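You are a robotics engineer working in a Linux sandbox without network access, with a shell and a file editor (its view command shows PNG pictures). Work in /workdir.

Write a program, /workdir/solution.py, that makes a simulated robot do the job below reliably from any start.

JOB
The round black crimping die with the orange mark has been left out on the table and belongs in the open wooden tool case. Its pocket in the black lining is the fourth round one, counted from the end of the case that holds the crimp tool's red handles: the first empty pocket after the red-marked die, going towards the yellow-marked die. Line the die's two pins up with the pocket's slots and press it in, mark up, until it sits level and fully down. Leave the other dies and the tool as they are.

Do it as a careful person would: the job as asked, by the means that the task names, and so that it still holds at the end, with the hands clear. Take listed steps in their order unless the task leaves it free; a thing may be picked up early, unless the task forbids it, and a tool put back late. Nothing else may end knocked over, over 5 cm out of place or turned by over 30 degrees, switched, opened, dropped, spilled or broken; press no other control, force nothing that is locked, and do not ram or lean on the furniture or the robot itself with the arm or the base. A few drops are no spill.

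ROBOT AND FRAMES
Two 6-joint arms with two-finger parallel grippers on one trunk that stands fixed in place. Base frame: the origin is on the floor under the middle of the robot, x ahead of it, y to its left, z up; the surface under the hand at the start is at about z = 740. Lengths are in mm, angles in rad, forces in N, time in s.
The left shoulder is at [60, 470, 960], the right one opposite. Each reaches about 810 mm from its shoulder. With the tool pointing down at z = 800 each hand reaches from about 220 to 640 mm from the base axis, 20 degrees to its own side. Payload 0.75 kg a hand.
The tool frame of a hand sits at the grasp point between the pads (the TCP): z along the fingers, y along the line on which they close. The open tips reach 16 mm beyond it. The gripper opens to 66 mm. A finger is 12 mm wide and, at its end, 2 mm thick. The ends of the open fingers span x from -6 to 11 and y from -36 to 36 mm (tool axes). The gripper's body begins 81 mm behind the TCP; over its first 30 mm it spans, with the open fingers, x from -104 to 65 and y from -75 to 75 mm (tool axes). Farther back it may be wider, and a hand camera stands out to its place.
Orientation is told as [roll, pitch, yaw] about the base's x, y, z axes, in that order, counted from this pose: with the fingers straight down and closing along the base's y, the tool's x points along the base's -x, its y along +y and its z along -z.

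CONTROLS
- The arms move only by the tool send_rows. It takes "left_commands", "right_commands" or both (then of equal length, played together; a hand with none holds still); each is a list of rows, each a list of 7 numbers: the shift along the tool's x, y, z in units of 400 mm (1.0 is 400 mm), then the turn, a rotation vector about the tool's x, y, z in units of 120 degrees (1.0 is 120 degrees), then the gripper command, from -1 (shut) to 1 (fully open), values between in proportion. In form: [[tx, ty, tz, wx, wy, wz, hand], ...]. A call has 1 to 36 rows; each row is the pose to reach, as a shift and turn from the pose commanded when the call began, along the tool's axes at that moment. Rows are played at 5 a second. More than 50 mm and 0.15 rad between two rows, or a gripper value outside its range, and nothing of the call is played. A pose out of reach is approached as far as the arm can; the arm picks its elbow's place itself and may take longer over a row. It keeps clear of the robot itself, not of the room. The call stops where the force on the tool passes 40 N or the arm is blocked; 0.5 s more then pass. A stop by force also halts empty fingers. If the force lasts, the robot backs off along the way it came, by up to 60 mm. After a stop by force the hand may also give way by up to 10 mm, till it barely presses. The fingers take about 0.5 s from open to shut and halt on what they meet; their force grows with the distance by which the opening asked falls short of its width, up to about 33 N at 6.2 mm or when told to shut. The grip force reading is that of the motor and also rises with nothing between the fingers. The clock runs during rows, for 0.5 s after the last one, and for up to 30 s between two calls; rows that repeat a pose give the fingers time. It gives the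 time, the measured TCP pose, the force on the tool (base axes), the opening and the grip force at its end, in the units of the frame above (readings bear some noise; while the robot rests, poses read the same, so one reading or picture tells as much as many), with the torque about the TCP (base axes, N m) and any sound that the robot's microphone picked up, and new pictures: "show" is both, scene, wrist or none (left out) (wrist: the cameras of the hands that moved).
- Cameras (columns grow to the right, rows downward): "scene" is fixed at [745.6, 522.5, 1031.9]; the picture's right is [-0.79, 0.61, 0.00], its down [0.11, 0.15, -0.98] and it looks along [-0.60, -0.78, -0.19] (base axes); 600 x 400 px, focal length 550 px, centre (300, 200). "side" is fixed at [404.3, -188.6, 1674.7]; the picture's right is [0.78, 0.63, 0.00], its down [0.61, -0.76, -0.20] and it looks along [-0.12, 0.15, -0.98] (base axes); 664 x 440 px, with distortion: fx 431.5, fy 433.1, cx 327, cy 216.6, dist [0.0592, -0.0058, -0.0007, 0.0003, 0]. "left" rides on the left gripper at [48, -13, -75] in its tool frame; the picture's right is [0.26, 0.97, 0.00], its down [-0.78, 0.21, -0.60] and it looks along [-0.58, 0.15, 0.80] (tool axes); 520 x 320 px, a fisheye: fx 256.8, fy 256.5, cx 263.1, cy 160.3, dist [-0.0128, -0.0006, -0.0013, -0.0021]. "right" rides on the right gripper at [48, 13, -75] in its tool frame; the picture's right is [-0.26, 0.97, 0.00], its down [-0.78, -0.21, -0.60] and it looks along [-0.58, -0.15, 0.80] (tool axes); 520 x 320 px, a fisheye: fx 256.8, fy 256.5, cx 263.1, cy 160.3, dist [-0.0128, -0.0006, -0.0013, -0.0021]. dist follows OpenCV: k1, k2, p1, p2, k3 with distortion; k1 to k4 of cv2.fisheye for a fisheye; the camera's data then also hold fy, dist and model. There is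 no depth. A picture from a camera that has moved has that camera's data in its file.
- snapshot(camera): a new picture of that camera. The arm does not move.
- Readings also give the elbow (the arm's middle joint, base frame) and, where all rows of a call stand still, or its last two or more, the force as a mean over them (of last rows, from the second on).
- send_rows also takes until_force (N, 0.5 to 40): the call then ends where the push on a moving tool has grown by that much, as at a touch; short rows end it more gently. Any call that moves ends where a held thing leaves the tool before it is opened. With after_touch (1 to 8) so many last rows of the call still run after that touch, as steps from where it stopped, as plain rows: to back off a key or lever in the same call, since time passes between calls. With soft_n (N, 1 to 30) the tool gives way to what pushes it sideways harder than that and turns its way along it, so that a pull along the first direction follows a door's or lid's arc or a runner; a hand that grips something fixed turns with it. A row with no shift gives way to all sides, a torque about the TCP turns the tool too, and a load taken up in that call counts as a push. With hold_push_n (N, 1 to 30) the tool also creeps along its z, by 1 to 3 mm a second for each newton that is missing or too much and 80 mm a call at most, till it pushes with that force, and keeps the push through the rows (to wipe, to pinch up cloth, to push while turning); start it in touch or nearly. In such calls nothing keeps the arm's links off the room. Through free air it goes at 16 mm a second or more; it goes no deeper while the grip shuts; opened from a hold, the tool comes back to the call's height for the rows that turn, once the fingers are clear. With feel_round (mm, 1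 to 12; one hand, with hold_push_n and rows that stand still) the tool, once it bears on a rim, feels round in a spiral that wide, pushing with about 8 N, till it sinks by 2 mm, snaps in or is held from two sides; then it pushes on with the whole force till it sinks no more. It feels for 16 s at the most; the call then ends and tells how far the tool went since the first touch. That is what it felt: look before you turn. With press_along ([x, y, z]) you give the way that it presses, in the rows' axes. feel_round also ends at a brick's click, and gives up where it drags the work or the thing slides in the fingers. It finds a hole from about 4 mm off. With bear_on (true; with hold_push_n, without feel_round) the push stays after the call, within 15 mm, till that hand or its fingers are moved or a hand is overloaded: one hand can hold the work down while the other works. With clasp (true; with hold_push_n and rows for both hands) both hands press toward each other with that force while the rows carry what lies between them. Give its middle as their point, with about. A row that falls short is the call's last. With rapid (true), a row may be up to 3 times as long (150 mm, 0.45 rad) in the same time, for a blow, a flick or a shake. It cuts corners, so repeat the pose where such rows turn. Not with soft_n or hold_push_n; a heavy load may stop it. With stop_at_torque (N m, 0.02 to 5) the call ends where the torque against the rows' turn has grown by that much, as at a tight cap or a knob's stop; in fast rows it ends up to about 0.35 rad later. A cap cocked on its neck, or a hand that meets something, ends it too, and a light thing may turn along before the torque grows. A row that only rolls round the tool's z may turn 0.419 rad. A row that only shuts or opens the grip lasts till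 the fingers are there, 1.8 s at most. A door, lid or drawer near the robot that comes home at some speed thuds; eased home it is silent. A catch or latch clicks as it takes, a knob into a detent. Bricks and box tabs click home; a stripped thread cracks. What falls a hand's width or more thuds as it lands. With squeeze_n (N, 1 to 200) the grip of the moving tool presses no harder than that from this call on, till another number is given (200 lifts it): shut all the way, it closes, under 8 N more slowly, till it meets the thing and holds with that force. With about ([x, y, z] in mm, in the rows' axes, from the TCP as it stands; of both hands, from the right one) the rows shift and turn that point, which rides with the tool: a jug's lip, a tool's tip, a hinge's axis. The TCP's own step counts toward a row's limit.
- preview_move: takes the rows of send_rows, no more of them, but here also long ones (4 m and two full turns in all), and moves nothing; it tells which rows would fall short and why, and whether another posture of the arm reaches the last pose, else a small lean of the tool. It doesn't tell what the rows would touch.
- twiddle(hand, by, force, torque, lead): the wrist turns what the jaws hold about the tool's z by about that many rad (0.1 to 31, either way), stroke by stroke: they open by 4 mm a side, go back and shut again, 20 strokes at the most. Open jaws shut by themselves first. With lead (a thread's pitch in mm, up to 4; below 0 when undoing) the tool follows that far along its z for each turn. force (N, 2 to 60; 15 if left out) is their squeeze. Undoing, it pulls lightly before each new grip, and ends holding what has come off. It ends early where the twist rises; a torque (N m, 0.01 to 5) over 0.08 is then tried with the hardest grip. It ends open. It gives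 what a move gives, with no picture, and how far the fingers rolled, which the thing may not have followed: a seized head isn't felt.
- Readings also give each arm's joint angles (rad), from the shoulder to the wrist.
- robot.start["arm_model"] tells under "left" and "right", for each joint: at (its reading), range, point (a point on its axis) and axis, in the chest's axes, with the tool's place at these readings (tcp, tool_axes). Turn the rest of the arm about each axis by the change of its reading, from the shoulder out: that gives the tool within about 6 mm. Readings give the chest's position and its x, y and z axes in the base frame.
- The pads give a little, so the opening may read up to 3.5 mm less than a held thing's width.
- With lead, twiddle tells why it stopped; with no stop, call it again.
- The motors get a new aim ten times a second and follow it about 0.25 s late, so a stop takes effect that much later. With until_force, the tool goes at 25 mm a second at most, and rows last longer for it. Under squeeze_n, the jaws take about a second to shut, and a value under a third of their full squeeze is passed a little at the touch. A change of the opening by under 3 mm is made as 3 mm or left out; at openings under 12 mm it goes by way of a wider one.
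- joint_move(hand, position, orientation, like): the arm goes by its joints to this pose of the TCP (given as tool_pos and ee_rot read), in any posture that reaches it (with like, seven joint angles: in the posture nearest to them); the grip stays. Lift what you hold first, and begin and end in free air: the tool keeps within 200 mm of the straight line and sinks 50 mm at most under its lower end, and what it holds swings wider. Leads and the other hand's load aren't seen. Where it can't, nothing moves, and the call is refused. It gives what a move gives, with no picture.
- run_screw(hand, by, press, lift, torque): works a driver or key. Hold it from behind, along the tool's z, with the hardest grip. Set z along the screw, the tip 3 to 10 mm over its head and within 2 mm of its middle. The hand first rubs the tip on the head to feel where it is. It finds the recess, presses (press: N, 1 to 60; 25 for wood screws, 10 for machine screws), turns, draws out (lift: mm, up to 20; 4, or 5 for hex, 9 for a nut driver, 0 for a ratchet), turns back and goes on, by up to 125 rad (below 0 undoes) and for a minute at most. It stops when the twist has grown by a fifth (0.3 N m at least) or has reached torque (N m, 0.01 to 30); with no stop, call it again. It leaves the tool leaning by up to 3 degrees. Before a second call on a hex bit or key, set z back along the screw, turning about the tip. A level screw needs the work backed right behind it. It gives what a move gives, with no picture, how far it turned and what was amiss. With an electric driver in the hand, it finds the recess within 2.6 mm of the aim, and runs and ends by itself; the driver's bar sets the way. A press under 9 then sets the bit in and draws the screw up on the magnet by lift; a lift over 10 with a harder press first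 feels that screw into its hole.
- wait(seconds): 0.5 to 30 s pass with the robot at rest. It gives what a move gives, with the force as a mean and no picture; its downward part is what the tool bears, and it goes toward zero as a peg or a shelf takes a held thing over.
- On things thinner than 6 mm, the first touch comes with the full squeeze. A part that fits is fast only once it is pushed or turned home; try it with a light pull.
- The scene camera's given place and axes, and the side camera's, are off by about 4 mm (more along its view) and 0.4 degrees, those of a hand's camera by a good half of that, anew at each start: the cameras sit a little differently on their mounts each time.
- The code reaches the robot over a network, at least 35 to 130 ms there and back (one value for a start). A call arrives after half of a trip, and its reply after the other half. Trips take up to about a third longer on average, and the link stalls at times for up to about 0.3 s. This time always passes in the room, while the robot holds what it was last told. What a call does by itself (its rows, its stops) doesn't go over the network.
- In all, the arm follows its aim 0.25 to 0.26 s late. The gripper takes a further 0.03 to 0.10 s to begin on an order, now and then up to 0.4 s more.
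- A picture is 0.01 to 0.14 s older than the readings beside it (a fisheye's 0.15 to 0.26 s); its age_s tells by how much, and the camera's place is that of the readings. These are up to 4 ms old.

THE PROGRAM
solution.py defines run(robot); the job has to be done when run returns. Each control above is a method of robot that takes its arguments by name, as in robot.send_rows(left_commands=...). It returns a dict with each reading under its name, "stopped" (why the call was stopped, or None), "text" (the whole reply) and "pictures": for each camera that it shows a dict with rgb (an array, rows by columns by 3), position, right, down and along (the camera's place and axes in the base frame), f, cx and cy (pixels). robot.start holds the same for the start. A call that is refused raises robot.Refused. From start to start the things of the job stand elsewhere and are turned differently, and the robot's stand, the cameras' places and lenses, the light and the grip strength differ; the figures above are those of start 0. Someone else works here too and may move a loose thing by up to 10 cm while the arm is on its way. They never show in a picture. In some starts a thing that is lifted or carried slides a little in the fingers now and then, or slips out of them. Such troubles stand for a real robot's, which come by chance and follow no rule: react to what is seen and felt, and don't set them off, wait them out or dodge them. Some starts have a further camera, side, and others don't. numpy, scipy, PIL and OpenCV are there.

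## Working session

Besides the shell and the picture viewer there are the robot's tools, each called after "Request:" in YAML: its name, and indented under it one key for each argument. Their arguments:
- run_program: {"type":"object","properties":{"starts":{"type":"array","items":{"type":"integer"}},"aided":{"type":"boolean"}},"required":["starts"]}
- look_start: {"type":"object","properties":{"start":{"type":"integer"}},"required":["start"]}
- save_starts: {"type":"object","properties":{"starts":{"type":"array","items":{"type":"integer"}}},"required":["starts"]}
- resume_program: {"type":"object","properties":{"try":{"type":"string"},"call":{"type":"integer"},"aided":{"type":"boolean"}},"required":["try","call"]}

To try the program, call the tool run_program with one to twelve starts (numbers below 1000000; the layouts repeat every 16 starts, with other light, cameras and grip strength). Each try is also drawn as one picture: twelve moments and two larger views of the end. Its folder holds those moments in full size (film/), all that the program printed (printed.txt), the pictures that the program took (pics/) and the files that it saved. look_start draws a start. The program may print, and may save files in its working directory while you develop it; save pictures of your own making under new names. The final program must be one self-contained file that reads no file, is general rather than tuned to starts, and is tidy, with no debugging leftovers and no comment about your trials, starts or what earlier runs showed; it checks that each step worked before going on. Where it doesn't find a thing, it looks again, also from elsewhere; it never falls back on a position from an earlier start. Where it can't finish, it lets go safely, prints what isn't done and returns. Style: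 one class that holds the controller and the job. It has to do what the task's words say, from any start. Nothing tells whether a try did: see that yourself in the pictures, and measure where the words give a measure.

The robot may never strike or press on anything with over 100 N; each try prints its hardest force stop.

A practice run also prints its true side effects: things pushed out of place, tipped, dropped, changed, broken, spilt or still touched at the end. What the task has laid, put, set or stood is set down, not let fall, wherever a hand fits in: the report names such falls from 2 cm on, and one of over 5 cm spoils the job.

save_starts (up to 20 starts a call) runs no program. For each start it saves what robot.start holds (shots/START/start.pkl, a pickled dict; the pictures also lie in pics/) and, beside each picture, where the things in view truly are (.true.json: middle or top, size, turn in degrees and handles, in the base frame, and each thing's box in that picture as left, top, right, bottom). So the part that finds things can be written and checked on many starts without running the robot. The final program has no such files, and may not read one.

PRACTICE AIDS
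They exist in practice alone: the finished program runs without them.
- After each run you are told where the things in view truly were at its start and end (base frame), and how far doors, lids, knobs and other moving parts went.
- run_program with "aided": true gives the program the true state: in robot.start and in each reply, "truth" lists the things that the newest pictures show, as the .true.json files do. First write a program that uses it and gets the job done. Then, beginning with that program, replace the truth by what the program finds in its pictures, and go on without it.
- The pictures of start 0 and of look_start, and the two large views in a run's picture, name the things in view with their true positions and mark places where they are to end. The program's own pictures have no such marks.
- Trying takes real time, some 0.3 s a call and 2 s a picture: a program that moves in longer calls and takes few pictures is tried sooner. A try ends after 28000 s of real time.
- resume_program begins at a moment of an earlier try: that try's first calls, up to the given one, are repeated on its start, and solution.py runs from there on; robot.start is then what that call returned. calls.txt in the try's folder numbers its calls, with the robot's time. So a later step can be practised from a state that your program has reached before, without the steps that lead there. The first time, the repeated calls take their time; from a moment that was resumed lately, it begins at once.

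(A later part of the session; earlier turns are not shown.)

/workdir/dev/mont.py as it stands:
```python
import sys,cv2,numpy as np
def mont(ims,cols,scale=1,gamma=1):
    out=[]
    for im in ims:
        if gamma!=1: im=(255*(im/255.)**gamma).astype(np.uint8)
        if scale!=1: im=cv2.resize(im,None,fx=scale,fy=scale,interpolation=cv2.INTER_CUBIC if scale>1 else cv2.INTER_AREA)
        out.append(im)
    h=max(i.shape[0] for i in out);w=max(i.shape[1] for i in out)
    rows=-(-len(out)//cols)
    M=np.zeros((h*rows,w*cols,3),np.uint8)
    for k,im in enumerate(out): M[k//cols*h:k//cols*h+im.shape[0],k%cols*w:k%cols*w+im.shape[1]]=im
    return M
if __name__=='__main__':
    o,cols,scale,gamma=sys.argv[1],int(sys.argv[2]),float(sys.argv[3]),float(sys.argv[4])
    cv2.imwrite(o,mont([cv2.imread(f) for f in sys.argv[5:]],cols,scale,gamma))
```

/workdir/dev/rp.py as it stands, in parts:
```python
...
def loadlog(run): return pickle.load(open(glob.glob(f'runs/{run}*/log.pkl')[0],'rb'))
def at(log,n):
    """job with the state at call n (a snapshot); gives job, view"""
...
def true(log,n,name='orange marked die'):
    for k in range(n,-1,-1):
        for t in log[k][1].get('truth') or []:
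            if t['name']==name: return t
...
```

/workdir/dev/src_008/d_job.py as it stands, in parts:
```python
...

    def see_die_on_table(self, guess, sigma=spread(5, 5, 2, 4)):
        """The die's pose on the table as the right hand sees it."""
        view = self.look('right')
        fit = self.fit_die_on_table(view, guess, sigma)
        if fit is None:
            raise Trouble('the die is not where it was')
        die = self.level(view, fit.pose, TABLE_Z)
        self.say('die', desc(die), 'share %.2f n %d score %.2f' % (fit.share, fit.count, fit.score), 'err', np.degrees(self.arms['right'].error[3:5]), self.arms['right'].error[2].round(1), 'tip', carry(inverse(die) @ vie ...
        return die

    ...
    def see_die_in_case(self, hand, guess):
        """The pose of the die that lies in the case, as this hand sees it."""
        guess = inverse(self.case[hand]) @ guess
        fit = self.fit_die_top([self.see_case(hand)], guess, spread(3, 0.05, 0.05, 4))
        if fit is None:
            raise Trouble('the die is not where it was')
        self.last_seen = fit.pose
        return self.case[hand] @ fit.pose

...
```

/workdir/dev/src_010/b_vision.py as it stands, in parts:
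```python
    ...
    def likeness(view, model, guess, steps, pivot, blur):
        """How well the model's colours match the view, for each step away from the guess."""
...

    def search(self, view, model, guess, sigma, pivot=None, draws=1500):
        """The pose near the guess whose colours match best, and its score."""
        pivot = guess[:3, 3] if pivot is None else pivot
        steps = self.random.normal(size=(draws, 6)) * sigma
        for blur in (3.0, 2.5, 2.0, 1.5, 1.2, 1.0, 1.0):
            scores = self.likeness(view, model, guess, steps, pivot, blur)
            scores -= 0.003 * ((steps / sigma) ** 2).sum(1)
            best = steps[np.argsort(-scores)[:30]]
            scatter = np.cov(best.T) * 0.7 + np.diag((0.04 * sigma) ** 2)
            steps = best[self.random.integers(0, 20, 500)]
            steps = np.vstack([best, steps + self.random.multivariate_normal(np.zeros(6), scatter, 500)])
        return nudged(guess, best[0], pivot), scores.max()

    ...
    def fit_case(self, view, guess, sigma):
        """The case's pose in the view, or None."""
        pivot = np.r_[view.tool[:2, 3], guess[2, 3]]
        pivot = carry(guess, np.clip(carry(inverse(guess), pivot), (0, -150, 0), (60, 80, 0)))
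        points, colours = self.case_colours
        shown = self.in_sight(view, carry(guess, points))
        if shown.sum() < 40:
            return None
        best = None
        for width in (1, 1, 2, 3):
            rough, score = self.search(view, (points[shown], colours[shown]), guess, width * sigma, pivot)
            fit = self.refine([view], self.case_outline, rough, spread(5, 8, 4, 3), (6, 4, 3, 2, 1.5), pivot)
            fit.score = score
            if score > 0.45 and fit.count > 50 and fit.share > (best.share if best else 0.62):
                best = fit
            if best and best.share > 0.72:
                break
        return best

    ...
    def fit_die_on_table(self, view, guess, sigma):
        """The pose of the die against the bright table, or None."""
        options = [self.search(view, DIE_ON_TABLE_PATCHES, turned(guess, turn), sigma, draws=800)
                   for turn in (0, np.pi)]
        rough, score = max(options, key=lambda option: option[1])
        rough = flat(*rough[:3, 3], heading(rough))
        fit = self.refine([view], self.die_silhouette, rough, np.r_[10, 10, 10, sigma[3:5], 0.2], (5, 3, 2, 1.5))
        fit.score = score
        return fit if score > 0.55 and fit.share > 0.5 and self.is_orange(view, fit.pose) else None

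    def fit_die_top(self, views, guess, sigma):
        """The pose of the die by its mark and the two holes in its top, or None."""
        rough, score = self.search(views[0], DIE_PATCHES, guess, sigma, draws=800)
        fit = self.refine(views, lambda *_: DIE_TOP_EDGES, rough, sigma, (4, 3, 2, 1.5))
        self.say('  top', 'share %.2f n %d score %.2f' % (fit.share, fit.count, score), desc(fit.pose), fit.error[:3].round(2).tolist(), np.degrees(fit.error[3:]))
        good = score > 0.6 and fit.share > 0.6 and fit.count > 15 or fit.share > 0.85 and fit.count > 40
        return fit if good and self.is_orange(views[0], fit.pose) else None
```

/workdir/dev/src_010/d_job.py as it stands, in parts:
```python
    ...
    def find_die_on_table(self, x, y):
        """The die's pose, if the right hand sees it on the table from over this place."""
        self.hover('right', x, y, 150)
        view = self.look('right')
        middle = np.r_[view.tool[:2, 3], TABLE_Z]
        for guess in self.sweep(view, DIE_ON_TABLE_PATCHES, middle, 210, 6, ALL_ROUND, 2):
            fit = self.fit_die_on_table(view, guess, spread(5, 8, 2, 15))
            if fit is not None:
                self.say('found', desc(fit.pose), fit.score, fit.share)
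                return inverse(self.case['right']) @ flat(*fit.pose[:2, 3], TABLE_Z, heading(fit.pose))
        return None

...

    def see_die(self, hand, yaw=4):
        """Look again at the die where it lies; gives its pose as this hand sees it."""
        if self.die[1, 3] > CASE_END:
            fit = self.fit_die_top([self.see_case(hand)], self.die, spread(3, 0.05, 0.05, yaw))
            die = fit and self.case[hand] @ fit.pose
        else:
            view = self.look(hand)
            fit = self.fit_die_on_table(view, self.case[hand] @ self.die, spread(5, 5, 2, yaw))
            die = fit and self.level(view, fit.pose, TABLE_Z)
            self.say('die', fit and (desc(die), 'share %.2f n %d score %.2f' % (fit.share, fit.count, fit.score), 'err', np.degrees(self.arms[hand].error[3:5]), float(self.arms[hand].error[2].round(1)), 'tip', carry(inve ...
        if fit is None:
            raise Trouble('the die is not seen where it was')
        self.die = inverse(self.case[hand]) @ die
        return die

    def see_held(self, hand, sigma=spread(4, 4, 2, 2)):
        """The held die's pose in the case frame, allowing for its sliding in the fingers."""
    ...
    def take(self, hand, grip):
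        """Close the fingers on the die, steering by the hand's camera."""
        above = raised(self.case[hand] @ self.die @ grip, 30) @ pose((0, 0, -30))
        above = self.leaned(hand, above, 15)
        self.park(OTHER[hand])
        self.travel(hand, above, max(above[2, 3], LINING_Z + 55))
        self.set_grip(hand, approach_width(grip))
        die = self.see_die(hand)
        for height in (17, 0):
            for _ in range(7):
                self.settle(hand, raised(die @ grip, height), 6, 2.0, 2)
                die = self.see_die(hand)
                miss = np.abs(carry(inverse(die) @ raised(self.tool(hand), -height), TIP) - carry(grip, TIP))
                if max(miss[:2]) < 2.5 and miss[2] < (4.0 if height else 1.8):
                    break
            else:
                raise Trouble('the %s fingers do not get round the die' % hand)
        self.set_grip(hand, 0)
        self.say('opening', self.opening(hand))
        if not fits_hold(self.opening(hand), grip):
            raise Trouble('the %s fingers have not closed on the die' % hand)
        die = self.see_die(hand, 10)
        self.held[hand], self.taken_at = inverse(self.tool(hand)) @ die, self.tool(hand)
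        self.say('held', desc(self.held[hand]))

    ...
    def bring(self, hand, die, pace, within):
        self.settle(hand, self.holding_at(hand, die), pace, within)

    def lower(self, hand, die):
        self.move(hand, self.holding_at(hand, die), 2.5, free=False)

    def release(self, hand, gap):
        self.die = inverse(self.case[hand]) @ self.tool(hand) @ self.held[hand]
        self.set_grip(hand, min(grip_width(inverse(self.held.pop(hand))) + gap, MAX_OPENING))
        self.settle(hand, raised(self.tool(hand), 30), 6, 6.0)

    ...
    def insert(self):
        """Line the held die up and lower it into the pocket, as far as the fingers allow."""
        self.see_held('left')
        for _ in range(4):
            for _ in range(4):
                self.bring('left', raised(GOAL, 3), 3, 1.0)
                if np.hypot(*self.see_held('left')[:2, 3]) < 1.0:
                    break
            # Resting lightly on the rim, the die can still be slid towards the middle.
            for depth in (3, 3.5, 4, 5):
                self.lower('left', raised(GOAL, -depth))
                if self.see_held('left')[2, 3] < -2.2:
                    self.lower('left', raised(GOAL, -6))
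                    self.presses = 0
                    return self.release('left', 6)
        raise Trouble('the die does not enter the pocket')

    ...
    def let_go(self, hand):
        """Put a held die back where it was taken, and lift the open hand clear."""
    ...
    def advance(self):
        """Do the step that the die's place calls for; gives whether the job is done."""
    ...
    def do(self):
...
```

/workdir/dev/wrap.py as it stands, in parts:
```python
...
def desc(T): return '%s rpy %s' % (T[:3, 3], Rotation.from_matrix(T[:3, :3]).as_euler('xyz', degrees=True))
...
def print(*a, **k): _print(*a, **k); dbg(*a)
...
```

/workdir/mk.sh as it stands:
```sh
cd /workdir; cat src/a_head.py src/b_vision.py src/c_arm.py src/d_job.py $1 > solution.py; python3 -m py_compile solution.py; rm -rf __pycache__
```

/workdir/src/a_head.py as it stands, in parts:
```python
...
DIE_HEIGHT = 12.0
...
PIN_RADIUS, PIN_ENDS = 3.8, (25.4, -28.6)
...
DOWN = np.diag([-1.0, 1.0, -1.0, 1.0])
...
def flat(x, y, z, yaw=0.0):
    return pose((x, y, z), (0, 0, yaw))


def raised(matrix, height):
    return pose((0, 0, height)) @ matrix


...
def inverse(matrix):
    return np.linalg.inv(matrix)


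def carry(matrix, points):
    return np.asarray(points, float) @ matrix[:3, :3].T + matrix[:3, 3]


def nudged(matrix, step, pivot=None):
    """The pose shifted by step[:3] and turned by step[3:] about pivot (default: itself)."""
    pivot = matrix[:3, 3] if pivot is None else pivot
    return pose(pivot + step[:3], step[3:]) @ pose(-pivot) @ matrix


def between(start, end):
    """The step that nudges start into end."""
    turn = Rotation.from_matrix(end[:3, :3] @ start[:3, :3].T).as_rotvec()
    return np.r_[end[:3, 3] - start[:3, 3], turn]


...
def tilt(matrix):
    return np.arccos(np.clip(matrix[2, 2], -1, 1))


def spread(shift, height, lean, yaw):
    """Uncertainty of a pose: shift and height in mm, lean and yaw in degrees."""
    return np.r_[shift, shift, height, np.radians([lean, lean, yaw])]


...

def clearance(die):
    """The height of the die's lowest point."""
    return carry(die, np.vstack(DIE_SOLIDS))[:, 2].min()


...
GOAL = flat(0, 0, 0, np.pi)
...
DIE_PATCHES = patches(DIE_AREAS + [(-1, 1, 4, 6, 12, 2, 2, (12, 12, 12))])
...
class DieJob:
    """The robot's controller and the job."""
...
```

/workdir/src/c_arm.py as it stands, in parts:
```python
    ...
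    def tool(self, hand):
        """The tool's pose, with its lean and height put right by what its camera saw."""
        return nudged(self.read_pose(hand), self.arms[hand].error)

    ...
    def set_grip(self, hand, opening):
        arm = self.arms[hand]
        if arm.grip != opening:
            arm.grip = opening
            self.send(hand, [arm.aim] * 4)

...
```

```bash
cd /workdir && cat > dev/bias.py <<'E'
exec(open('dev/rp.py').read())
import re
DieJob.say=lambda *a:None
np.set_printoptions(precision=1)
def truecase(log,n):
    t=true(log,n,'fourth die pocket'); return flat(*t['top'][:2],762,np.radians(t['yaw']+90))
def truedie(log,n):
    t=true(log,n); return carry(inverse(truecase(log,n)),np.array(t['centre'])-[0,0,6])
for run in sys.argv[1:]:
    log=loadlog(run); f=f'runs/{run}/debug.txt'; txt=open(f if os.path.exists(f) else f'runs/{run}/printed.txt').read()
    ns=[int(n) for n in re.findall(r'^(\d+) held \[',txt,re.M) if 'left' in log[int(n)][1]['pictures']]
    n=ns[0]
    j,v=at(log,n); j2,_=at(log,n+1); held=j2.held['left']
    own=SimpleNamespace(**{**vars(v),'camera':j.mount['left']})
    fit=j.fit_die_top([own],held,np.r_[3,0.5,3,np.radians([0.7,6,0.7])])
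    bias=inverse(fit.pose)@held
    E=[];E2=[]
    for m,vals in re.findall(r'^(\d+) held die \[([^\]]*)\]',txt,re.M):
        m=int(m)
        if m<n or (len(ns)>1 and m>ns[1]) or 'left' not in log[m][1]['pictures']: continue
        p=np.array(vals.split(),float); E.append(p-truedie(log,m))
    print(run,'lean %2.0f'%np.degrees(tilt(held@DOWN)),'rest err',j2.die[:3,3]-truedie(log,n),'free-constr (case axes)',-bias[:3,3]*[-1,-1,1],'pitch %.1f'%np.degrees(between(np.eye(4),bias)[4]),'held err',np.median(E,0),len(E))
E
python3 dev/bias.py 009_start0 009_start11 010_start10 010_start2 010_start3 010_start5 010_start6 010_start15 009_start14
```

```text
009_start0 lean 12 rest err [ 0.7  0.7 -0. ] free-constr (case axes) [ 0.2  0.1 -0.7] pitch 1.1 held err [-0.1  0.1 -1. ] 4
009_start11 lean 20 rest err [-0.4  1.6 -0. ] free-constr (case axes) [ 0.3  0.1 -0.4] pitch 0.6 held err [ 0.6  0.7 -1.5] 4
010_start10 lean 18 rest err [ 0.9  1.6 -0. ] free-constr (case axes) [ 0.5  0.1 -0.4] pitch -0.5 held err [ 0.5  0.2 -1.6] 4
010_start2 lean  8 rest err [ 1.   0.5 -0. ] free-constr (case axes) [ 0.2  0.1 -0.8] pitch 1.2 held err [ 0.   0.5 -1.6] 25
010_start3 lean  0 rest err [-0.5 -0.9 -0. ] free-constr (case axes) [ 0.   0.2 -1.1] pitch 2.1 held err [-0.4  0.3 -1.4] 3
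010_start5 lean  0 rest err [ 0.2 -0.6 -0. ] free-constr (case axes) [ 0.3  0.2 -1.5] pitch 1.9 held err nan 0
010_start6 lean 18 rest err [ 0.9  0.8 -0. ] free-constr (case axes) [ 0.1 -0.1 -0.2] pitch 0.4 held err [ 0.   0.5 -1.3] 12
010_start15 lean 18 rest err [-0.1  0.4 -0. ] free-constr (case axes) [ 0.7  0.1 -0.8] pitch 0.6 held err [ 0.1  0.4 -1.7] 26
009_start14 lean 32 rest err [-1.4  1.3 -0. ] free-constr (case axes) [ 1.2  0.2 -0.8] pitch 0.5 held err [-1.   0.3  3.3] 27
numpy/_core/fromnumeric.py:3860: RuntimeWarning: Mean of empty slice.
  return _methods._mean(a, axis=axis, dtype=dtype,
numpy/_core/_methods.py:144: RuntimeWarning: invalid value encountered in scalar divide
  ret = ret.dtype.type(ret / rcount)
```

```bash
cd /workdir && python3 - <<'E'
def sub(f,a,b):
    s=open(f).read(); assert s.count(a)==1,(f,a,s.count(a)); open(f,'w').write(s.replace(a,b))
A,B,C,D='src/a_head.py','src/b_vision.py','src/c_arm.py','src/d_job.py'
sub(A,'''def clearance(die):''','''def squared_up(held, grip):
    """The die's pose in the tool frame, once the pads have centred it and turned it square to them."""
    middle = carry(held, (np.mean(PIN_ENDS), 0, DIE_HEIGHT / 2))
    return nudged(held, np.r_[0, -middle[1], 0, np.cross(held[:3, :3] @ grip[:3, 1], (0, 1, 0))], middle)


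def clearance(die):''')
sub(B,'def search(self, view, model,','def search(self, views, model,')
sub(B,'scores = self.likeness(view, model, guess, steps, pivot, blur)\n            scores -=','scores = np.mean([self.likeness(view, model, guess, steps, pivot, blur) for view in views], 0)\n            scores -=')
sub(B,'self.search(view, (points','self.search([view], (points')
sub(B,'self.search(view, DIE_ON','self.search([view], DIE_ON')
sub(B,'self.search(views[0], DIE_PATCHES','self.search(views, DIE_PATCHES')
sub(B,'score > 0.55 and fit.share > 0.5 and','score > 0.55 and fit.share > 0.4 and')
sub(D,'''            if fit is not None:
                self.say('found\'''','''            if fit is not None and fit.share > 0.55:
                self.say('found\'''')
sub(D,'def see_die(self, hand, yaw=4):','def see_die(self, hand):')
sub(D,'spread(3, 0.05, 0.05, yaw))','spread(3, 0.05, 0.05, 4))')
sub(D,'spread(5, 5, 2, yaw))','spread(5, 5, 2, 4))')
sub(D,'''        die = self.see_die(hand, 10)
        self.held[hand], self.taken_at = inverse(self.tool(hand)) @ die, self.tool(hand)
''','''        self.taken_at = self.tool(hand)
        self.held[hand] = squared_up(inverse(self.taken_at) @ die, grip)
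''')
sub(D,'''            for depth in (3, 3.5, 4, 5):
                self.lower('left', raised(GOAL, -depth))
                if self.see_held('left')[2, 3] < -2.2:
                    self.lower('left', raised(GOAL, -6))
                    self.presses = 0
                    return self.release('left', 6)
''','''            for depth in (4, 5, 6, 6, 7):
                self.lower('left', raised(GOAL, -depth))
                if self.see_held('left')[2, 3] < (-3.5 if depth < 6 else -2.6):
                    self.presses = 0
                    return self.release('left', 6)
''')
sub(D,'''        self.see_held('left')
        for _ in range(4):
            for _ in range(4):''','''        self.see_held('left')
        for _ in range(3):
            for _ in range(4):''')
E
cat > dev/b3.py <<'E'
# drop tests with the left hand: let go at odd places, then see whether the job recovers
def body(job, spy):
    x, y, z, yaw = DROP
    job.bring('left', raised(GOAL, 14), 4, 5.0)
    job.bring('left', flat(x, y, z, np.radians(yaw)), 8, 1.5)
    job.see_held('left')
    job.bring('left', flat(x, y, z, np.radians(yaw)), 8, 1.0)
    print('drop from', desc(job.see_held('left')))
    job.set_grip('left', 40); job.held.pop('left'); job.die = flat(x, y, z, np.radians(yaw))
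    t = [t for t in job.robot.snapshot(camera='left')['truth'] if t['name'] == 'orange marked die']
    print('landed', t and (t[0]['centre'], t[0]['yaw'], t[0]['tilt']))
    job.let_go('left')
    job.do()
E
drop(){ (echo "DROP = ($3)"; cat dev/b3.py) > dev/b3x.py; python3 dev/mkres.py $1 $2 dev/b3x.py; }; drop 010_start15 81 "0, -4, 5, 180"
```

```text
(no output)
```

Request:
resume_program:
  try: "010_start15"
  call: 81
  aided: true

```text
start 15: the program ran to its end; ended at 414 s after 200 calls; force stops 0; side effects: none; picture: runs/013_start15/film.png
truly, at the start (base frame, mm): orange marked die middle [582.0, -238.0, 746.0], turned -95.0 degrees; fourth die pocket top [490.0, 127.0, 751.0], turned -90.0 degrees; yellow marked die middle [490.0, 52.0, 757.0], turned -90.0 degrees; locator die middle [482.0, 13.0, 757.0], turned -90.0 degrees; red marked die middle [491.0, 163.0, 757.0], turned -90.0 degrees; crimp tool case middle [527.0, 94.0, 755.0], turned -90.0 degrees; small hex key middle [493.0, -52.0, 752.0], turned -90.0 degrees; spare screw packet middle [517.0, -22.0, 757.0], turned -90.0 degrees; crimp tool handle middle [539.0, 183.0, 759.0], turned to -0.0 degrees (shut 0.0, open 13.0); crimp ram middle [555.0, -5.0, 758.0], slid to -0.0 (shut 0.0, open 4.0); crimp tool middle [572.0, 95.0, 759.0], turned -90.0 degrees; crimp gauge middle [566.0, 160.0, 753.0], turned -84.0 degrees; instruction sheet middle [686.0, 84.0, 824.0], its own corners [[742.0, -58.0, 876.0], [742.0, 226.0, 876.0], [630.0, 226.0, 772.0], [630.0, -58.0, 773.0]], 76% lying open; test phone cord middle [525.0, 329.0, 769.0]; case lid middle [692.0, 94.0, 821.0], turned to 137.0 degrees (shut 0.0, open 137.0); red jumper wire middle [531.0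, 311.0, 745.0]
truly, at the end (base frame, mm): orange marked die middle [489.0, 128.0, 757.0], turned -91.0 degrees; fourth die pocket top [489.0, 128.0, 751.0], turned -90.0 degrees; test phone cord middle [525.0, 329.0, 769.0]; green tie wire middle [505.0, 471.0, 758.0]; red jumper wire middle [531.0, 311.0, 745.0]; gun lever middle [504.0, 523.0, 753.0], turned to -0.0 degrees (shut 0.0, open 20.0); carton lid middle [591.0, 401.0, 775.0], turned to 238.7 degrees (shut 0.0, open 240.0); phone hook switch middle [600.0, 340.0, 780.0], slid to 0.0 (shut 0.0, open 8.0); termination gun middle [523.0, 527.0, 753.0], turned -90.0 degrees; phone carton middle [593.0, 329.0, 775.0], turned -90.0 degrees; red marked die middle [491.0, 164.0, 757.0], turned -90.0 degrees; test phone middle [601.0, 336.0, 771.0], turned -90.0 degrees; wire hook middle [529.0, 563.0, 751.0], turned -56.0 degrees; outer fold of the carton lid middle [589.0, 434.0, 741.0], turned to 0.7 degrees (shut -58.0, open 150.0); crimp tool handle middle [538.0, 183.0, 759.0], turned to -0.0 degrees (shut 0.0, open 13.0); small hex key middle [492.0, -51.0, 752.0], turned -90.0 degrees
truly, parts that move: crimp tool handle turns from 0 (shut) to 13 (open) degrees: -0 at the start, -0 to -0 on the way, -0 at the end; crimp ram slides from 0 (shut) to 4 (open) mm: -0 at the start, -0 to -0 on the way, -0 at the end; case lid turns from 0 (shut) to 137 (open) degrees: 137 at the start, 137 to 137 on the way, 137 at the end; gun lever turns from 0 (shut) to 20 (open) degrees: -0 at the start, -0 to -0 on the way, -0 at the end; carton lid turns from 0 (shut) to 240 (open) degrees: 238.7 at the start, 238.7 to 238.7 on the way, 238.7 at the end; outer fold of the carton lid turns from -58 (shut) to 150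 (open) degrees: 0.7 at the start, 0.7 to 0.7 on the way, 0.7 at the end; phone hook switch slides from 0 (shut) to 8 (open) mm: 0 at the start, 0 to 0 on the way, 0 at the end; second case latch turns from 0 (shut) to 110 (open) degrees: 84.1 at the start, 84.1 to 84.2 on the way, 84.2 at the end
drop from [ 0.4 -4.3  5.5] rpy [  0.4   0.3 179.9]
landed ([489.0, 128.0, 764.0], -90.0, 34)
   STOP 58 stopped in row 6 (left hand): the held thing left the tool; the commanded pose is now the measured one | 
Starting the step again: the left hand has lost its hold on the die.
   STOP 84 stopped in row 6 (left hand): the held thing left the tool; the commanded pose is now the measured one | 
Starting the step again: the left hand has lost its hold on the die.
   STOP 107 stopped in row 8 (left hand): the held thing left the tool; the commanded pose is now the measured one | 
Starting the step again: the left hand has lost its hold on the die.
The die sits level and fully down in its pocket.
```

```bash
cd /workdir && grep -E 'PLAN|Start|STOP|SOUND|DIE|held |opening|pressed|TRUE' runs/013_start15/debug.txt | cut -c1-140 | sed -n 8,90p
```

```text
8 held die [ 0.4 -4.3  5.5] rpy [  0.4   0.3 179.9] in hand [ 3.7  0.1 23.2] rpy [-179.3   18.5    0.6]
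   TRUE 9 [489.0, 128.0, 764.0] -90.0 34 [751.0, 778.0]
21 DIE [-1.1 -3.5 -3.3] rpy [ 34.7  -1.8 179.8]
21 PLAN left side 270 lean 12.0 yaws [90.5 10. ] [ 29. -55.   0.] rpy [  0.   0. 100.]
   TRUE 27 [489.0, 128.0, 764.0] -90.0 34 [751.0, 777.0]
   TRUE 29 [489.0, 128.0, 764.0] -91.0 34 [751.0, 778.0]
29 opening 53.2
29 held [ 2.8  1.6 21.5] rpy [-168.1    0.    90. ]
   TRUE 30 [488.0, 128.0, 777.0] -90.0 34 [764.0, 791.0]
   TRUE 31 [516.0, 71.0, 781.0] -169.0 2 [774.0, 788.0]
32 held die [ 28.9 -54.8  10.6] rpy [ -1.2  -0.5 101.3] in hand [ 1.8  1.4 23.4] rpy [-167.7   -0.    90.1]
   TRUE 33 [517.0, 70.0, 780.0] -171.0 2 [773.0, 787.0]
34 held die [ 29.8 -55.7   9.4] rpy [-0.5  0.1 99.7] in hand [ 1.7  1.4 23.4] rpy [-167.7   -0.1   90. ]
   TRUE 35 [517.0, 70.0, 771.0] -171.0 2 [764.0, 778.0]
36 held die [ 29.9 -56.4   0.3] rpy [-0.3  0.3 99.9] in hand [ 1.7  1.4 23.5] rpy [-167.9   -0.1   90. ]
   TRUE 37 [517.0, 70.0, 768.0] -171.0 0 [762.0, 774.0]
46 DIE [ 28.4 -57.1   0. ] rpy [ 0.   0.  99.8]
46 PLAN left side None lean 10.0 yaws [-80.2  -0. ] [0. 0. 0.] rpy [  0.   0. 180.]
56 opening 28.5
56 held [ 4.4 -0.  21.9] rpy [180.   10.2  -0. ]
   TRUE 57 [518.0, 70.0, 781.0] -171.0 1 [775.0, 787.0]
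   STOP 58 stopped in row 6 (left hand): the held thing left the tool; the commanded pose is now the measured one | 
   TRUE 58 [519.0, 112.0, 768.0] -171.0 0 [762.0, 774.0]
Starting the step again: the left hand has lost its hold on the die.
69 DIE [ 30.4 -14.8   0. ] rpy [ 0.   0.  99.5]
69 PLAN left side None lean 2.0 yaws [-80.5  -0. ] [0. 0. 0.] rpy [  0.   0. 180.]
   TRUE 82 [521.0, 112.0, 768.0] -171.0 0 [762.0, 774.0]
82 opening 28.5
82 held [ 2.7 -0.  20.6] rpy [-180.     2.1   -0. ]
   TRUE 83 [520.0, 112.0, 782.0] -171.0 0 [776.0, 788.0]
   STOP 84 stopped in row 6 (left hand): the held thing left the tool; the commanded pose is now the measured one | 
   TRUE 84 [515.0, 115.0, 768.0] -154.0 0 [762.0, 774.0]
Starting the step again: the left hand has lost its hold on the die.
95 DIE [ 25.7 -11.9  -1.2] rpy [  1.5  -1.3 116.1]
95 PLAN left side None lean 2.0 yaws [-63.8  -0. ] [0. 0. 0.] rpy [  0.   0. 180.]
105 opening 28.9
105 held [ 2.7  0.  21.5] rpy [-180.     1.9    0. ]
   TRUE 106 [514.0, 115.0, 780.0] -154.0 0 [773.0, 786.0]
   STOP 107 stopped in row 8 (left hand): the held thing left the tool; the commanded pose is now the measured one | 
   TRUE 107 [505.0, 121.0, 768.0] -130.0 0 [762.0, 774.0]
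Starting the step again: the left hand has lost its hold on the die.
118 DIE [15.5 -6.4  0. ] rpy [  0.    0.  140.5]
118 PLAN left side 180 lean 9.0 yaws [-39.5 -70. ] [ 29. -55.   0.] rpy [  0.   0. 110.]
   TRUE 128 [505.0, 120.0, 768.0] -130.0 0 [762.0, 774.0]
128 opening 28.5
128 held [ 4.5 -0.  18.9] rpy [-180.     9.1   -0. ]
   TRUE 129 [503.0, 122.0, 778.0] -130.0 0 [772.0, 784.0]
   TRUE 130 [516.0, 71.0, 783.0] -160.0 0 [776.0, 789.0]
131 held die [ 27.6 -56.   13.2] rpy [  0.2  -0.5 110.1] in hand [ 3.7  0.2 20.5] rpy [-179.9    9.5    0.1]
   TRUE 132 [519.0, 72.0, 778.0] -160.0 1 [772.0, 784.0]
   TRUE 133 [518.0, 74.0, 775.0] -160.0 0 [769.0, 781.0]
   TRUE 134 [518.0, 73.0, 778.0] -160.0 0 [771.0, 784.0]
135 held die [ 29.7 -54.    8.1] rpy [  0.2   0.2 110.1] in hand [ 3.6  0.2 20.6] rpy [-179.8    9.1    0.1]
   TRUE 136 [519.0, 73.0, 771.0] -160.0 0 [765.0, 777.0]
137 held die [ 30.3 -54.7   1.7] rpy [  0.1   0.1 110.2] in hand [ 3.6  0.2 20.6] rpy [-179.8    9.3    0.1]
   TRUE 138 [519.0, 73.0, 768.0] -160.0 0 [762.0, 774.0]
139 held die [ 29.7 -54.1  -1.1] rpy [  0.   -0.9 110. ] in hand [ 4.   0.1 20.3] rpy [-179.7   10.4    0.2]
149 DIE [ 29.5 -54.1   0. ] rpy [  0.    0.  109.7]
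149 PLAN left side None lean 10.0 yaws [-70.3  -0. ] [0. 0. 0.] rpy [  0.   0. 180.]
   TRUE 158 [519.0, 72.0, 768.0] -160.0 0 [762.0, 774.0]
158 opening 28.5
158 held [ 4.5 -0.  20.9] rpy [-180.    10.1    0. ]
   TRUE 159 [520.0, 72.0, 781.0] -160.0 1 [774.0, 787.0]
   TRUE 160 [520.0, 118.0, 780.0] -160.0 0 [774.0, 786.0]
   TRUE 161 [492.0, 130.0, 776.0] -91.0 5 [768.0, 784.0]
162 held die [1.8 2.3 7.2] rpy [  0.3  -5.8 179.4] in hand [ 6.1  0.  27.2] rpy [-179.7   16.     0.3]
   TRUE 163 [490.0, 127.0, 772.0] -90.0 1 [766.0, 779.0]
   TRUE 164 [489.0, 128.0, 772.0] -90.0 1 [766.0, 779.0]
166 held die [0.2 0.7 2.8] rpy [  0.5   0.2 179.9] in hand [ 5.8  0.1 27.8] rpy [-179.4   16.     0.5]
   TRUE 167 [488.0, 129.0, 765.0] -90.0 1 [759.0, 772.0]
168 held die [-0.3  1.4 -4.6] rpy [ -0.2   0.2 180. ] in hand [ 5.6  0.1 28. ] rpy [-179.4   15.6    0.6]
   TRUE 169 [488.0, 128.0, 757.0] -91.0 0 [751.0, 763.0]
178 DIE [ -1.8   0.3 -11.8] rpy [  1.   -3.1 178.8]
188 pressed [-14.9, 12.9, 16.6] [-13.64, 11.99, 15.99]
   TRUE 190 [489.0, 128.0, 757.0] -91.0 0 [751.0, 763.0]
198 DIE [ -1.3   0.5 -12. ] rpy [ -0.7  -2.7 179.3]
```

```bash
cd /workdir && cat > dev/b4.py <<'E'
# drop tests with the left hand: let go at odd places, then see whether the job gets the die back in hand
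class Next(Exception): pass
def truth(job):
    T = {t['name']: t for t in job.robot.snapshot(camera='left')['truth']}
    t = T.get('orange marked die')
    return t and (np.array(t['centre']) - [*PXY, 762], t['yaw'], t['tilt'])
def body(job, spy):
    def insert(): raise Next
    def press(): print('   would press', desc(job.die), truth(job)); DieJob.press(job)
    job.insert = insert; job.press = press
    plan = job.plan
    def plan2():
        m = plan(); print('   plan', desc(job.die), m.hand, m.side, np.degrees(tilt(m.grip @ DOWN)).round()); return m
    job.plan = plan2
    job.bring('left', raised(GOAL, 14), 4, 5.0)
    for x, y, z, yaw in DROPS:
        try:
            job.see_held('left')
            job.bring('left', flat(x, y, 14, np.radians(yaw)), 8, 2)
            job.bring('left', flat(x, y, z, np.radians(yaw)), 8, 1.5)
            job.set_grip('left', 44); job.held.pop('left'); job.die = flat(x, y, z, np.radians(yaw))
        except Trouble as e: print(e)
        print('DROP', (x, y, z, yaw), 'landed', truth(job), 'call', spy.n)
        job.let_go('left')
        for k in range(8):
            try:
                if job.advance(): print('   seated', truth(job)); return
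            except Next: job.failures.clear(); break
            except (Trouble, job.robot.Refused) as e:
                print('   trouble', e); job.let_go('left'); job.let_go('right')
        else:
            print('   GAVE UP', truth(job)); return
E
grep -n 'held die' runs/010_start3/debug.txt | cut -c1-80; drop(){ (echo "PXY = ($3); DROPS = [$4]"; cat dev/b4.py) > dev/b3x.py; python3 dev/mkres.py $1 $2 dev/b3x.py; }; declare -f drop > dev/drop.sh
```

```text
24:35 held die [ 29.4 -55.1  12.8] rpy [   2.4   -3.6 -120.2] in hand [ 7.4 -0.3
30:39 held die [ 29.8 -54.7   9.7] rpy [   0.2    0.2 -120.3] in hand [ 7.2 -0.4
34:41 held die [ 30.7 -53.7   7.8] rpy [   0.6    0.6 -119.7] in hand [ 7.2 -0.4
39:43 held die [ 32.2 -53.5   5.7] rpy [   0.5    1.2 -120. ] in hand [ 6.8 -0.5
43:45 held die [ 30.  -53.8  -0.9] rpy [  -0.5   -3.1 -120. ] in hand [ 8.  -0.6
69:75 held die [ 1.2  0.1 15.2] rpy [   0.3   -1.  -179.6] in hand [ 1.6  0.3 23
74:78 held die [-0.4  0.5  2.9] rpy [   0.     0.1 -179.9] in hand [ 1.5  0.3 23
79:80 held die [-1.  -0.7 -2.4] rpy [  0.2   0.2 179.7] in hand [ 1.5  0.3 23.8]
```

```bash
cd /workdir && . dev/drop.sh && drop 010_start3 75 "440,127" "(22,-6,14,140),(14,-4,14,160),(8,-3,14,168),(4,0,6,180),(-4,0,6,180),(0,4,6,180),(1,-7,12,176),(10,-3,14,205),(20,-6,14,235),(2,2,14,186)"
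```

```text
(no output)
```

Request:
resume_program:
  try: "010_start3"
  call: 75
  aided: true

```text
start 3: the program ran to its end; ended at 284 s after 128 calls; force stops 0; side effects: none; picture: runs/014_start3/film.png
truly, at the start (base frame, mm): orange marked die middle [564.0, -249.0, 746.0], turned -39.0 degrees; fourth die pocket top [440.0, 127.0, 751.0], turned -90.0 degrees; small hex key middle [443.0, -52.0, 752.0], turned -90.0 degrees; yellow marked die middle [440.0, 52.0, 757.0], turned -90.0 degrees; spare screw packet middle [467.0, -22.0, 757.0], turned -90.0 degrees; locator die middle [432.0, 13.0, 757.0], turned -90.0 degrees; red marked die middle [441.0, 163.0, 757.0], turned -90.0 degrees; crimp ram middle [505.0, -5.0, 758.0], slid to -0.0 (shut 0.0, open 4.0); crimp tool case middle [477.0, 94.0, 755.0], turned -90.0 degrees; crimp tool handle middle [489.0, 183.0, 759.0], turned to -0.0 degrees (shut 0.0, open 13.0); crimp tool middle [522.0, 95.0, 759.0], turned -90.0 degrees; crimp gauge middle [516.0, 160.0, 753.0], turned -84.0 degrees; test set power switch middle [681.0, -416.0, 889.0], turned to -14.0 degrees (shut -14.0, open 14.0); second case latch middle [717.0, -29.0, 900.0], turned to 84.0 degrees (shut 0.0, open 110.0); test phone plug middle [466.0, 292.0, 749.0], turned -90.0 degrees; instruction sheet middle [636.0, 84.0, 824.0], its own corners [[692.0, -58.0, 876.0], [692.0, 226.0, 876.0], [580.0, 226.0, 772.0], [580.0, -58.0, 773.0]], 76% lying open
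truly, at the end (base frame, mm): orange marked die middle [440.0, 126.0, 757.0], turned -90.0 degrees; fourth die pocket top [440.0, 127.0, 751.0], turned -90.0 degrees; red marked die middle [441.0, 163.0, 757.0], turned -90.0 degrees; crimp tool handle middle [489.0, 183.0, 759.0], turned to -0.0 degrees (shut 0.0, open 13.0); crimp gauge middle [516.0, 160.0, 753.0], turned -84.0 degrees; crimp tool case middle [477.0, 94.0, 755.0], turned -90.0 degrees; yellow marked die middle [440.0, 52.0, 757.0], turned -90.0 degrees; crimp tool middle [522.0, 95.0, 759.0], turned -90.0 degrees; test phone plug middle [466.0, 292.0, 749.0], turned -90.0 degrees; locator die middle [432.0, 13.0, 757.0], turned -90.0 degrees; red jumper wire middle [481.0, 311.0, 745.0]; test phone cord middle [475.0, 329.0, 769.0]; crimp ram middle [505.0, -5.0, 758.0], slid to -0.0 (shut 0.0, open 4.0); spare screw packet middle [467.0, -22.0, 757.0], turned -90.0 degrees; phone carton middle [543.0, 329.0, 775.0], turned -90.0 degrees; instruction sheet middle [636.0, 84.0, 824.0], its own corners [[692.0, -58.0, 876.0], [692.0, 226.0, 876.0], [580.0, 226.0, 772.0], [580.0, -58.0, 773.0]], 76% lying open
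truly, parts that move: crimp ram slides from 0 (shut) to 4 (open) mm: -0 at the start, -0 to -0 on the way, -0 at the end; crimp tool handle turns from 0 (shut) to 13 (open) degrees: -0 at the start, -0 to -0 on the way, -0 at the end; test set power switch turns from -14 (shut) to 14 (open) degrees: -14 at the start, -14 to -14 on the way, -14 at the end; second case latch turns from 0 (shut) to 110 (open) degrees: 84 at the start, 84 to 84 on the way, 84 at the end; case lid turns from 0 (shut) to 137 (open) degrees: 137 at the start, 137 to 137 on the way, 137 at the end; phone hook switch slides from 0 (shut) to 8 (open) mm: 0 at the start, 0 to 0 on the way, 0 at the end; gun lever turns from 0 (shut) to 20 (open) degrees: -0 at the start, -0 to -0 on the way, -0 at the end; gun lever turns from 0 (shut) to 20 (open) degrees: -0 at the start, -0 to -0 on the way, -0 at the end
DROP (22, -6, 14, 140) landed (array([23., -7.,  6.]), -131.0, 0) call 7
   plan [22.4 -6.4  0. ] rpy [  0.    0.  139.3] left None 0.0
DROP (14, -4, 14, 160) landed (array([15., -6.,  6.]), -110.0, 0) call 37
   plan [14.1 -4.9  0. ] rpy [  0.    0.  160.1] left None 0.0
DROP (8, -3, 14, 168) landed (array([ 9., -4.,  6.]), -102.0, 0) call 66
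   plan [ 8.4 -4.2 -1.3] rpy [  1.2  -2.  167.4] left None 0.0
DROP (4, 0, 6, 180) landed (array([-1., -1., -5.]), -90.0, 0) call 96
   would press [ -1.6  -0.3 -12.1] rpy [  0.3  -3.1 179.9] (array([-1., -1., -5.]), -90.0, 0)
   seated (array([ 0., -1., -5.]), -90.0, 0)
```

```bash
cd /workdir && . dev/drop.sh && drop 010_start3 75 "440,127" "(10,-3,14,205),(20,-6,14,235),(3,-1,14,195),(1,-7,12,176),(0,4,6,180),(7,0,8,180),(2,2,14,186),(0,-2.5,3,180),(-4,0,6,180)"
```

```text
(no output)
```

Request:
resume_program:
  try: "010_start3"
  call: 75
  aided: true

```text
start 3: the program ran to its end; ended at 244 s after 98 calls; force stops 0; side effects: none; picture: runs/015_start3/film.png
truly, at the start (base frame, mm): orange marked die middle [564.0, -249.0, 746.0], turned -39.0 degrees; fourth die pocket top [440.0, 127.0, 751.0], turned -90.0 degrees; small hex key middle [443.0, -52.0, 752.0], turned -90.0 degrees; yellow marked die middle [440.0, 52.0, 757.0], turned -90.0 degrees; spare screw packet middle [467.0, -22.0, 757.0], turned -90.0 degrees; locator die middle [432.0, 13.0, 757.0], turned -90.0 degrees; red marked die middle [441.0, 163.0, 757.0], turned -90.0 degrees; crimp ram middle [505.0, -5.0, 758.0], slid to -0.0 (shut 0.0, open 4.0); crimp tool case middle [477.0, 94.0, 755.0], turned -90.0 degrees; crimp tool handle middle [489.0, 183.0, 759.0], turned to -0.0 degrees (shut 0.0, open 13.0); crimp tool middle [522.0, 95.0, 759.0], turned -90.0 degrees; crimp gauge middle [516.0, 160.0, 753.0], turned -84.0 degrees; test set power switch middle [681.0, -416.0, 889.0], turned to -14.0 degrees (shut -14.0, open 14.0); second case latch middle [717.0, -29.0, 900.0], turned to 84.0 degrees (shut 0.0, open 110.0); test phone plug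 middle [466.0, 292.0, 749.0], turned -90.0 degrees; instruction sheet middle [636.0, 84.0, 824.0], its own corners [[692.0, -58.0, 876.0], [692.0, 226.0, 876.0], [580.0, 226.0, 772.0], [580.0, -58.0, 773.0]], 76% lying open
truly, at the end (base frame, mm): orange marked die middle [442.0, 126.0, 757.0], turned -89.0 degrees; fourth die pocket top [440.0, 127.0, 751.0], turned -90.0 degrees; red marked die middle [441.0, 163.0, 757.0], turned -90.0 degrees; crimp tool handle middle [489.0, 183.0, 759.0], turned to -0.0 degrees (shut 0.0, open 13.0); crimp gauge middle [516.0, 160.0, 753.0], turned -84.0 degrees; crimp tool case middle [477.0, 94.0, 755.0], turned -90.0 degrees; yellow marked die middle [440.0, 52.0, 757.0], turned -90.0 degrees; crimp tool middle [522.0, 95.0, 759.0], turned -90.0 degrees; test phone plug middle [466.0, 292.0, 749.0], turned -90.0 degrees; locator die middle [432.0, 13.0, 757.0], turned -90.0 degrees; red jumper wire middle [481.0, 311.0, 745.0]; test phone cord middle [475.0, 329.0, 769.0]; crimp ram middle [505.0, -5.0, 758.0], slid to -0.0 (shut 0.0, open 4.0); spare screw packet middle [467.0, -22.0, 757.0], turned -90.0 degrees; phone carton middle [543.0, 329.0, 775.0], turned -90.0 degrees; instruction sheet middle [636.0, 84.0, 824.0], its own corners [[692.0, -58.0, 876.0], [692.0, 226.0, 876.0], [580.0, 226.0, 772.0], [580.0, -58.0, 773.0]], 76% lying open
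truly, parts that move: crimp ram slides from 0 (shut) to 4 (open) mm: -0 at the start, -0 to -0 on the way, -0 at the end; crimp tool handle turns from 0 (shut) to 13 (open) degrees: -0 at the start, -0 to -0 on the way, -0 at the end; test set power switch turns from -14 (shut) to 14 (open) degrees: -14 at the start, -14 to -14 on the way, -14 at the end; second case latch turns from 0 (shut) to 110 (open) degrees: 84 at the start, 84 to 84 on the way, 84 at the end; case lid turns from 0 (shut) to 137 (open) degrees: 137 at the start, 137 to 137 on the way, 137 at the end; hash key slides from 0 (shut) to 2 (open) mm: -0 at the start, -0 to -0 on the way, -0 at the end; mode dial turns from -100 (shut) to 50 (open) degrees: -100 at the start, -100 to -100 on the way, -100 at the end; nine key slides from 0 (shut) to 2 (open) mm: -0 at the start, -0 to -0 on the way, -0 at the end
DROP (10, -3, 14, 205) landed (array([11., -3.,  6.]), -66.0, 0) call 7
   plan [10.4 -3.5  0. ] rpy [   0.    0. -156.] left None 0.0
DROP (20, -6, 14, 235) landed (array([20., -7.,  6.]), -35.0, 0) call 36
   plan [19.6 -7.8  0. ] rpy [   0.     0.  -125.8] left None 0.0
DROP (3, -1, 14, 195) landed (array([ 1., -1., -5.]), -89.0, 0) call 64
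   would press [  0.3  -0.6 -12. ] rpy [   0.9   -2.2 -179.5] (array([ 1., -1., -5.]), -89.0, 0)
   seated (array([ 2., -1., -5.]), -89.0, 0)
```

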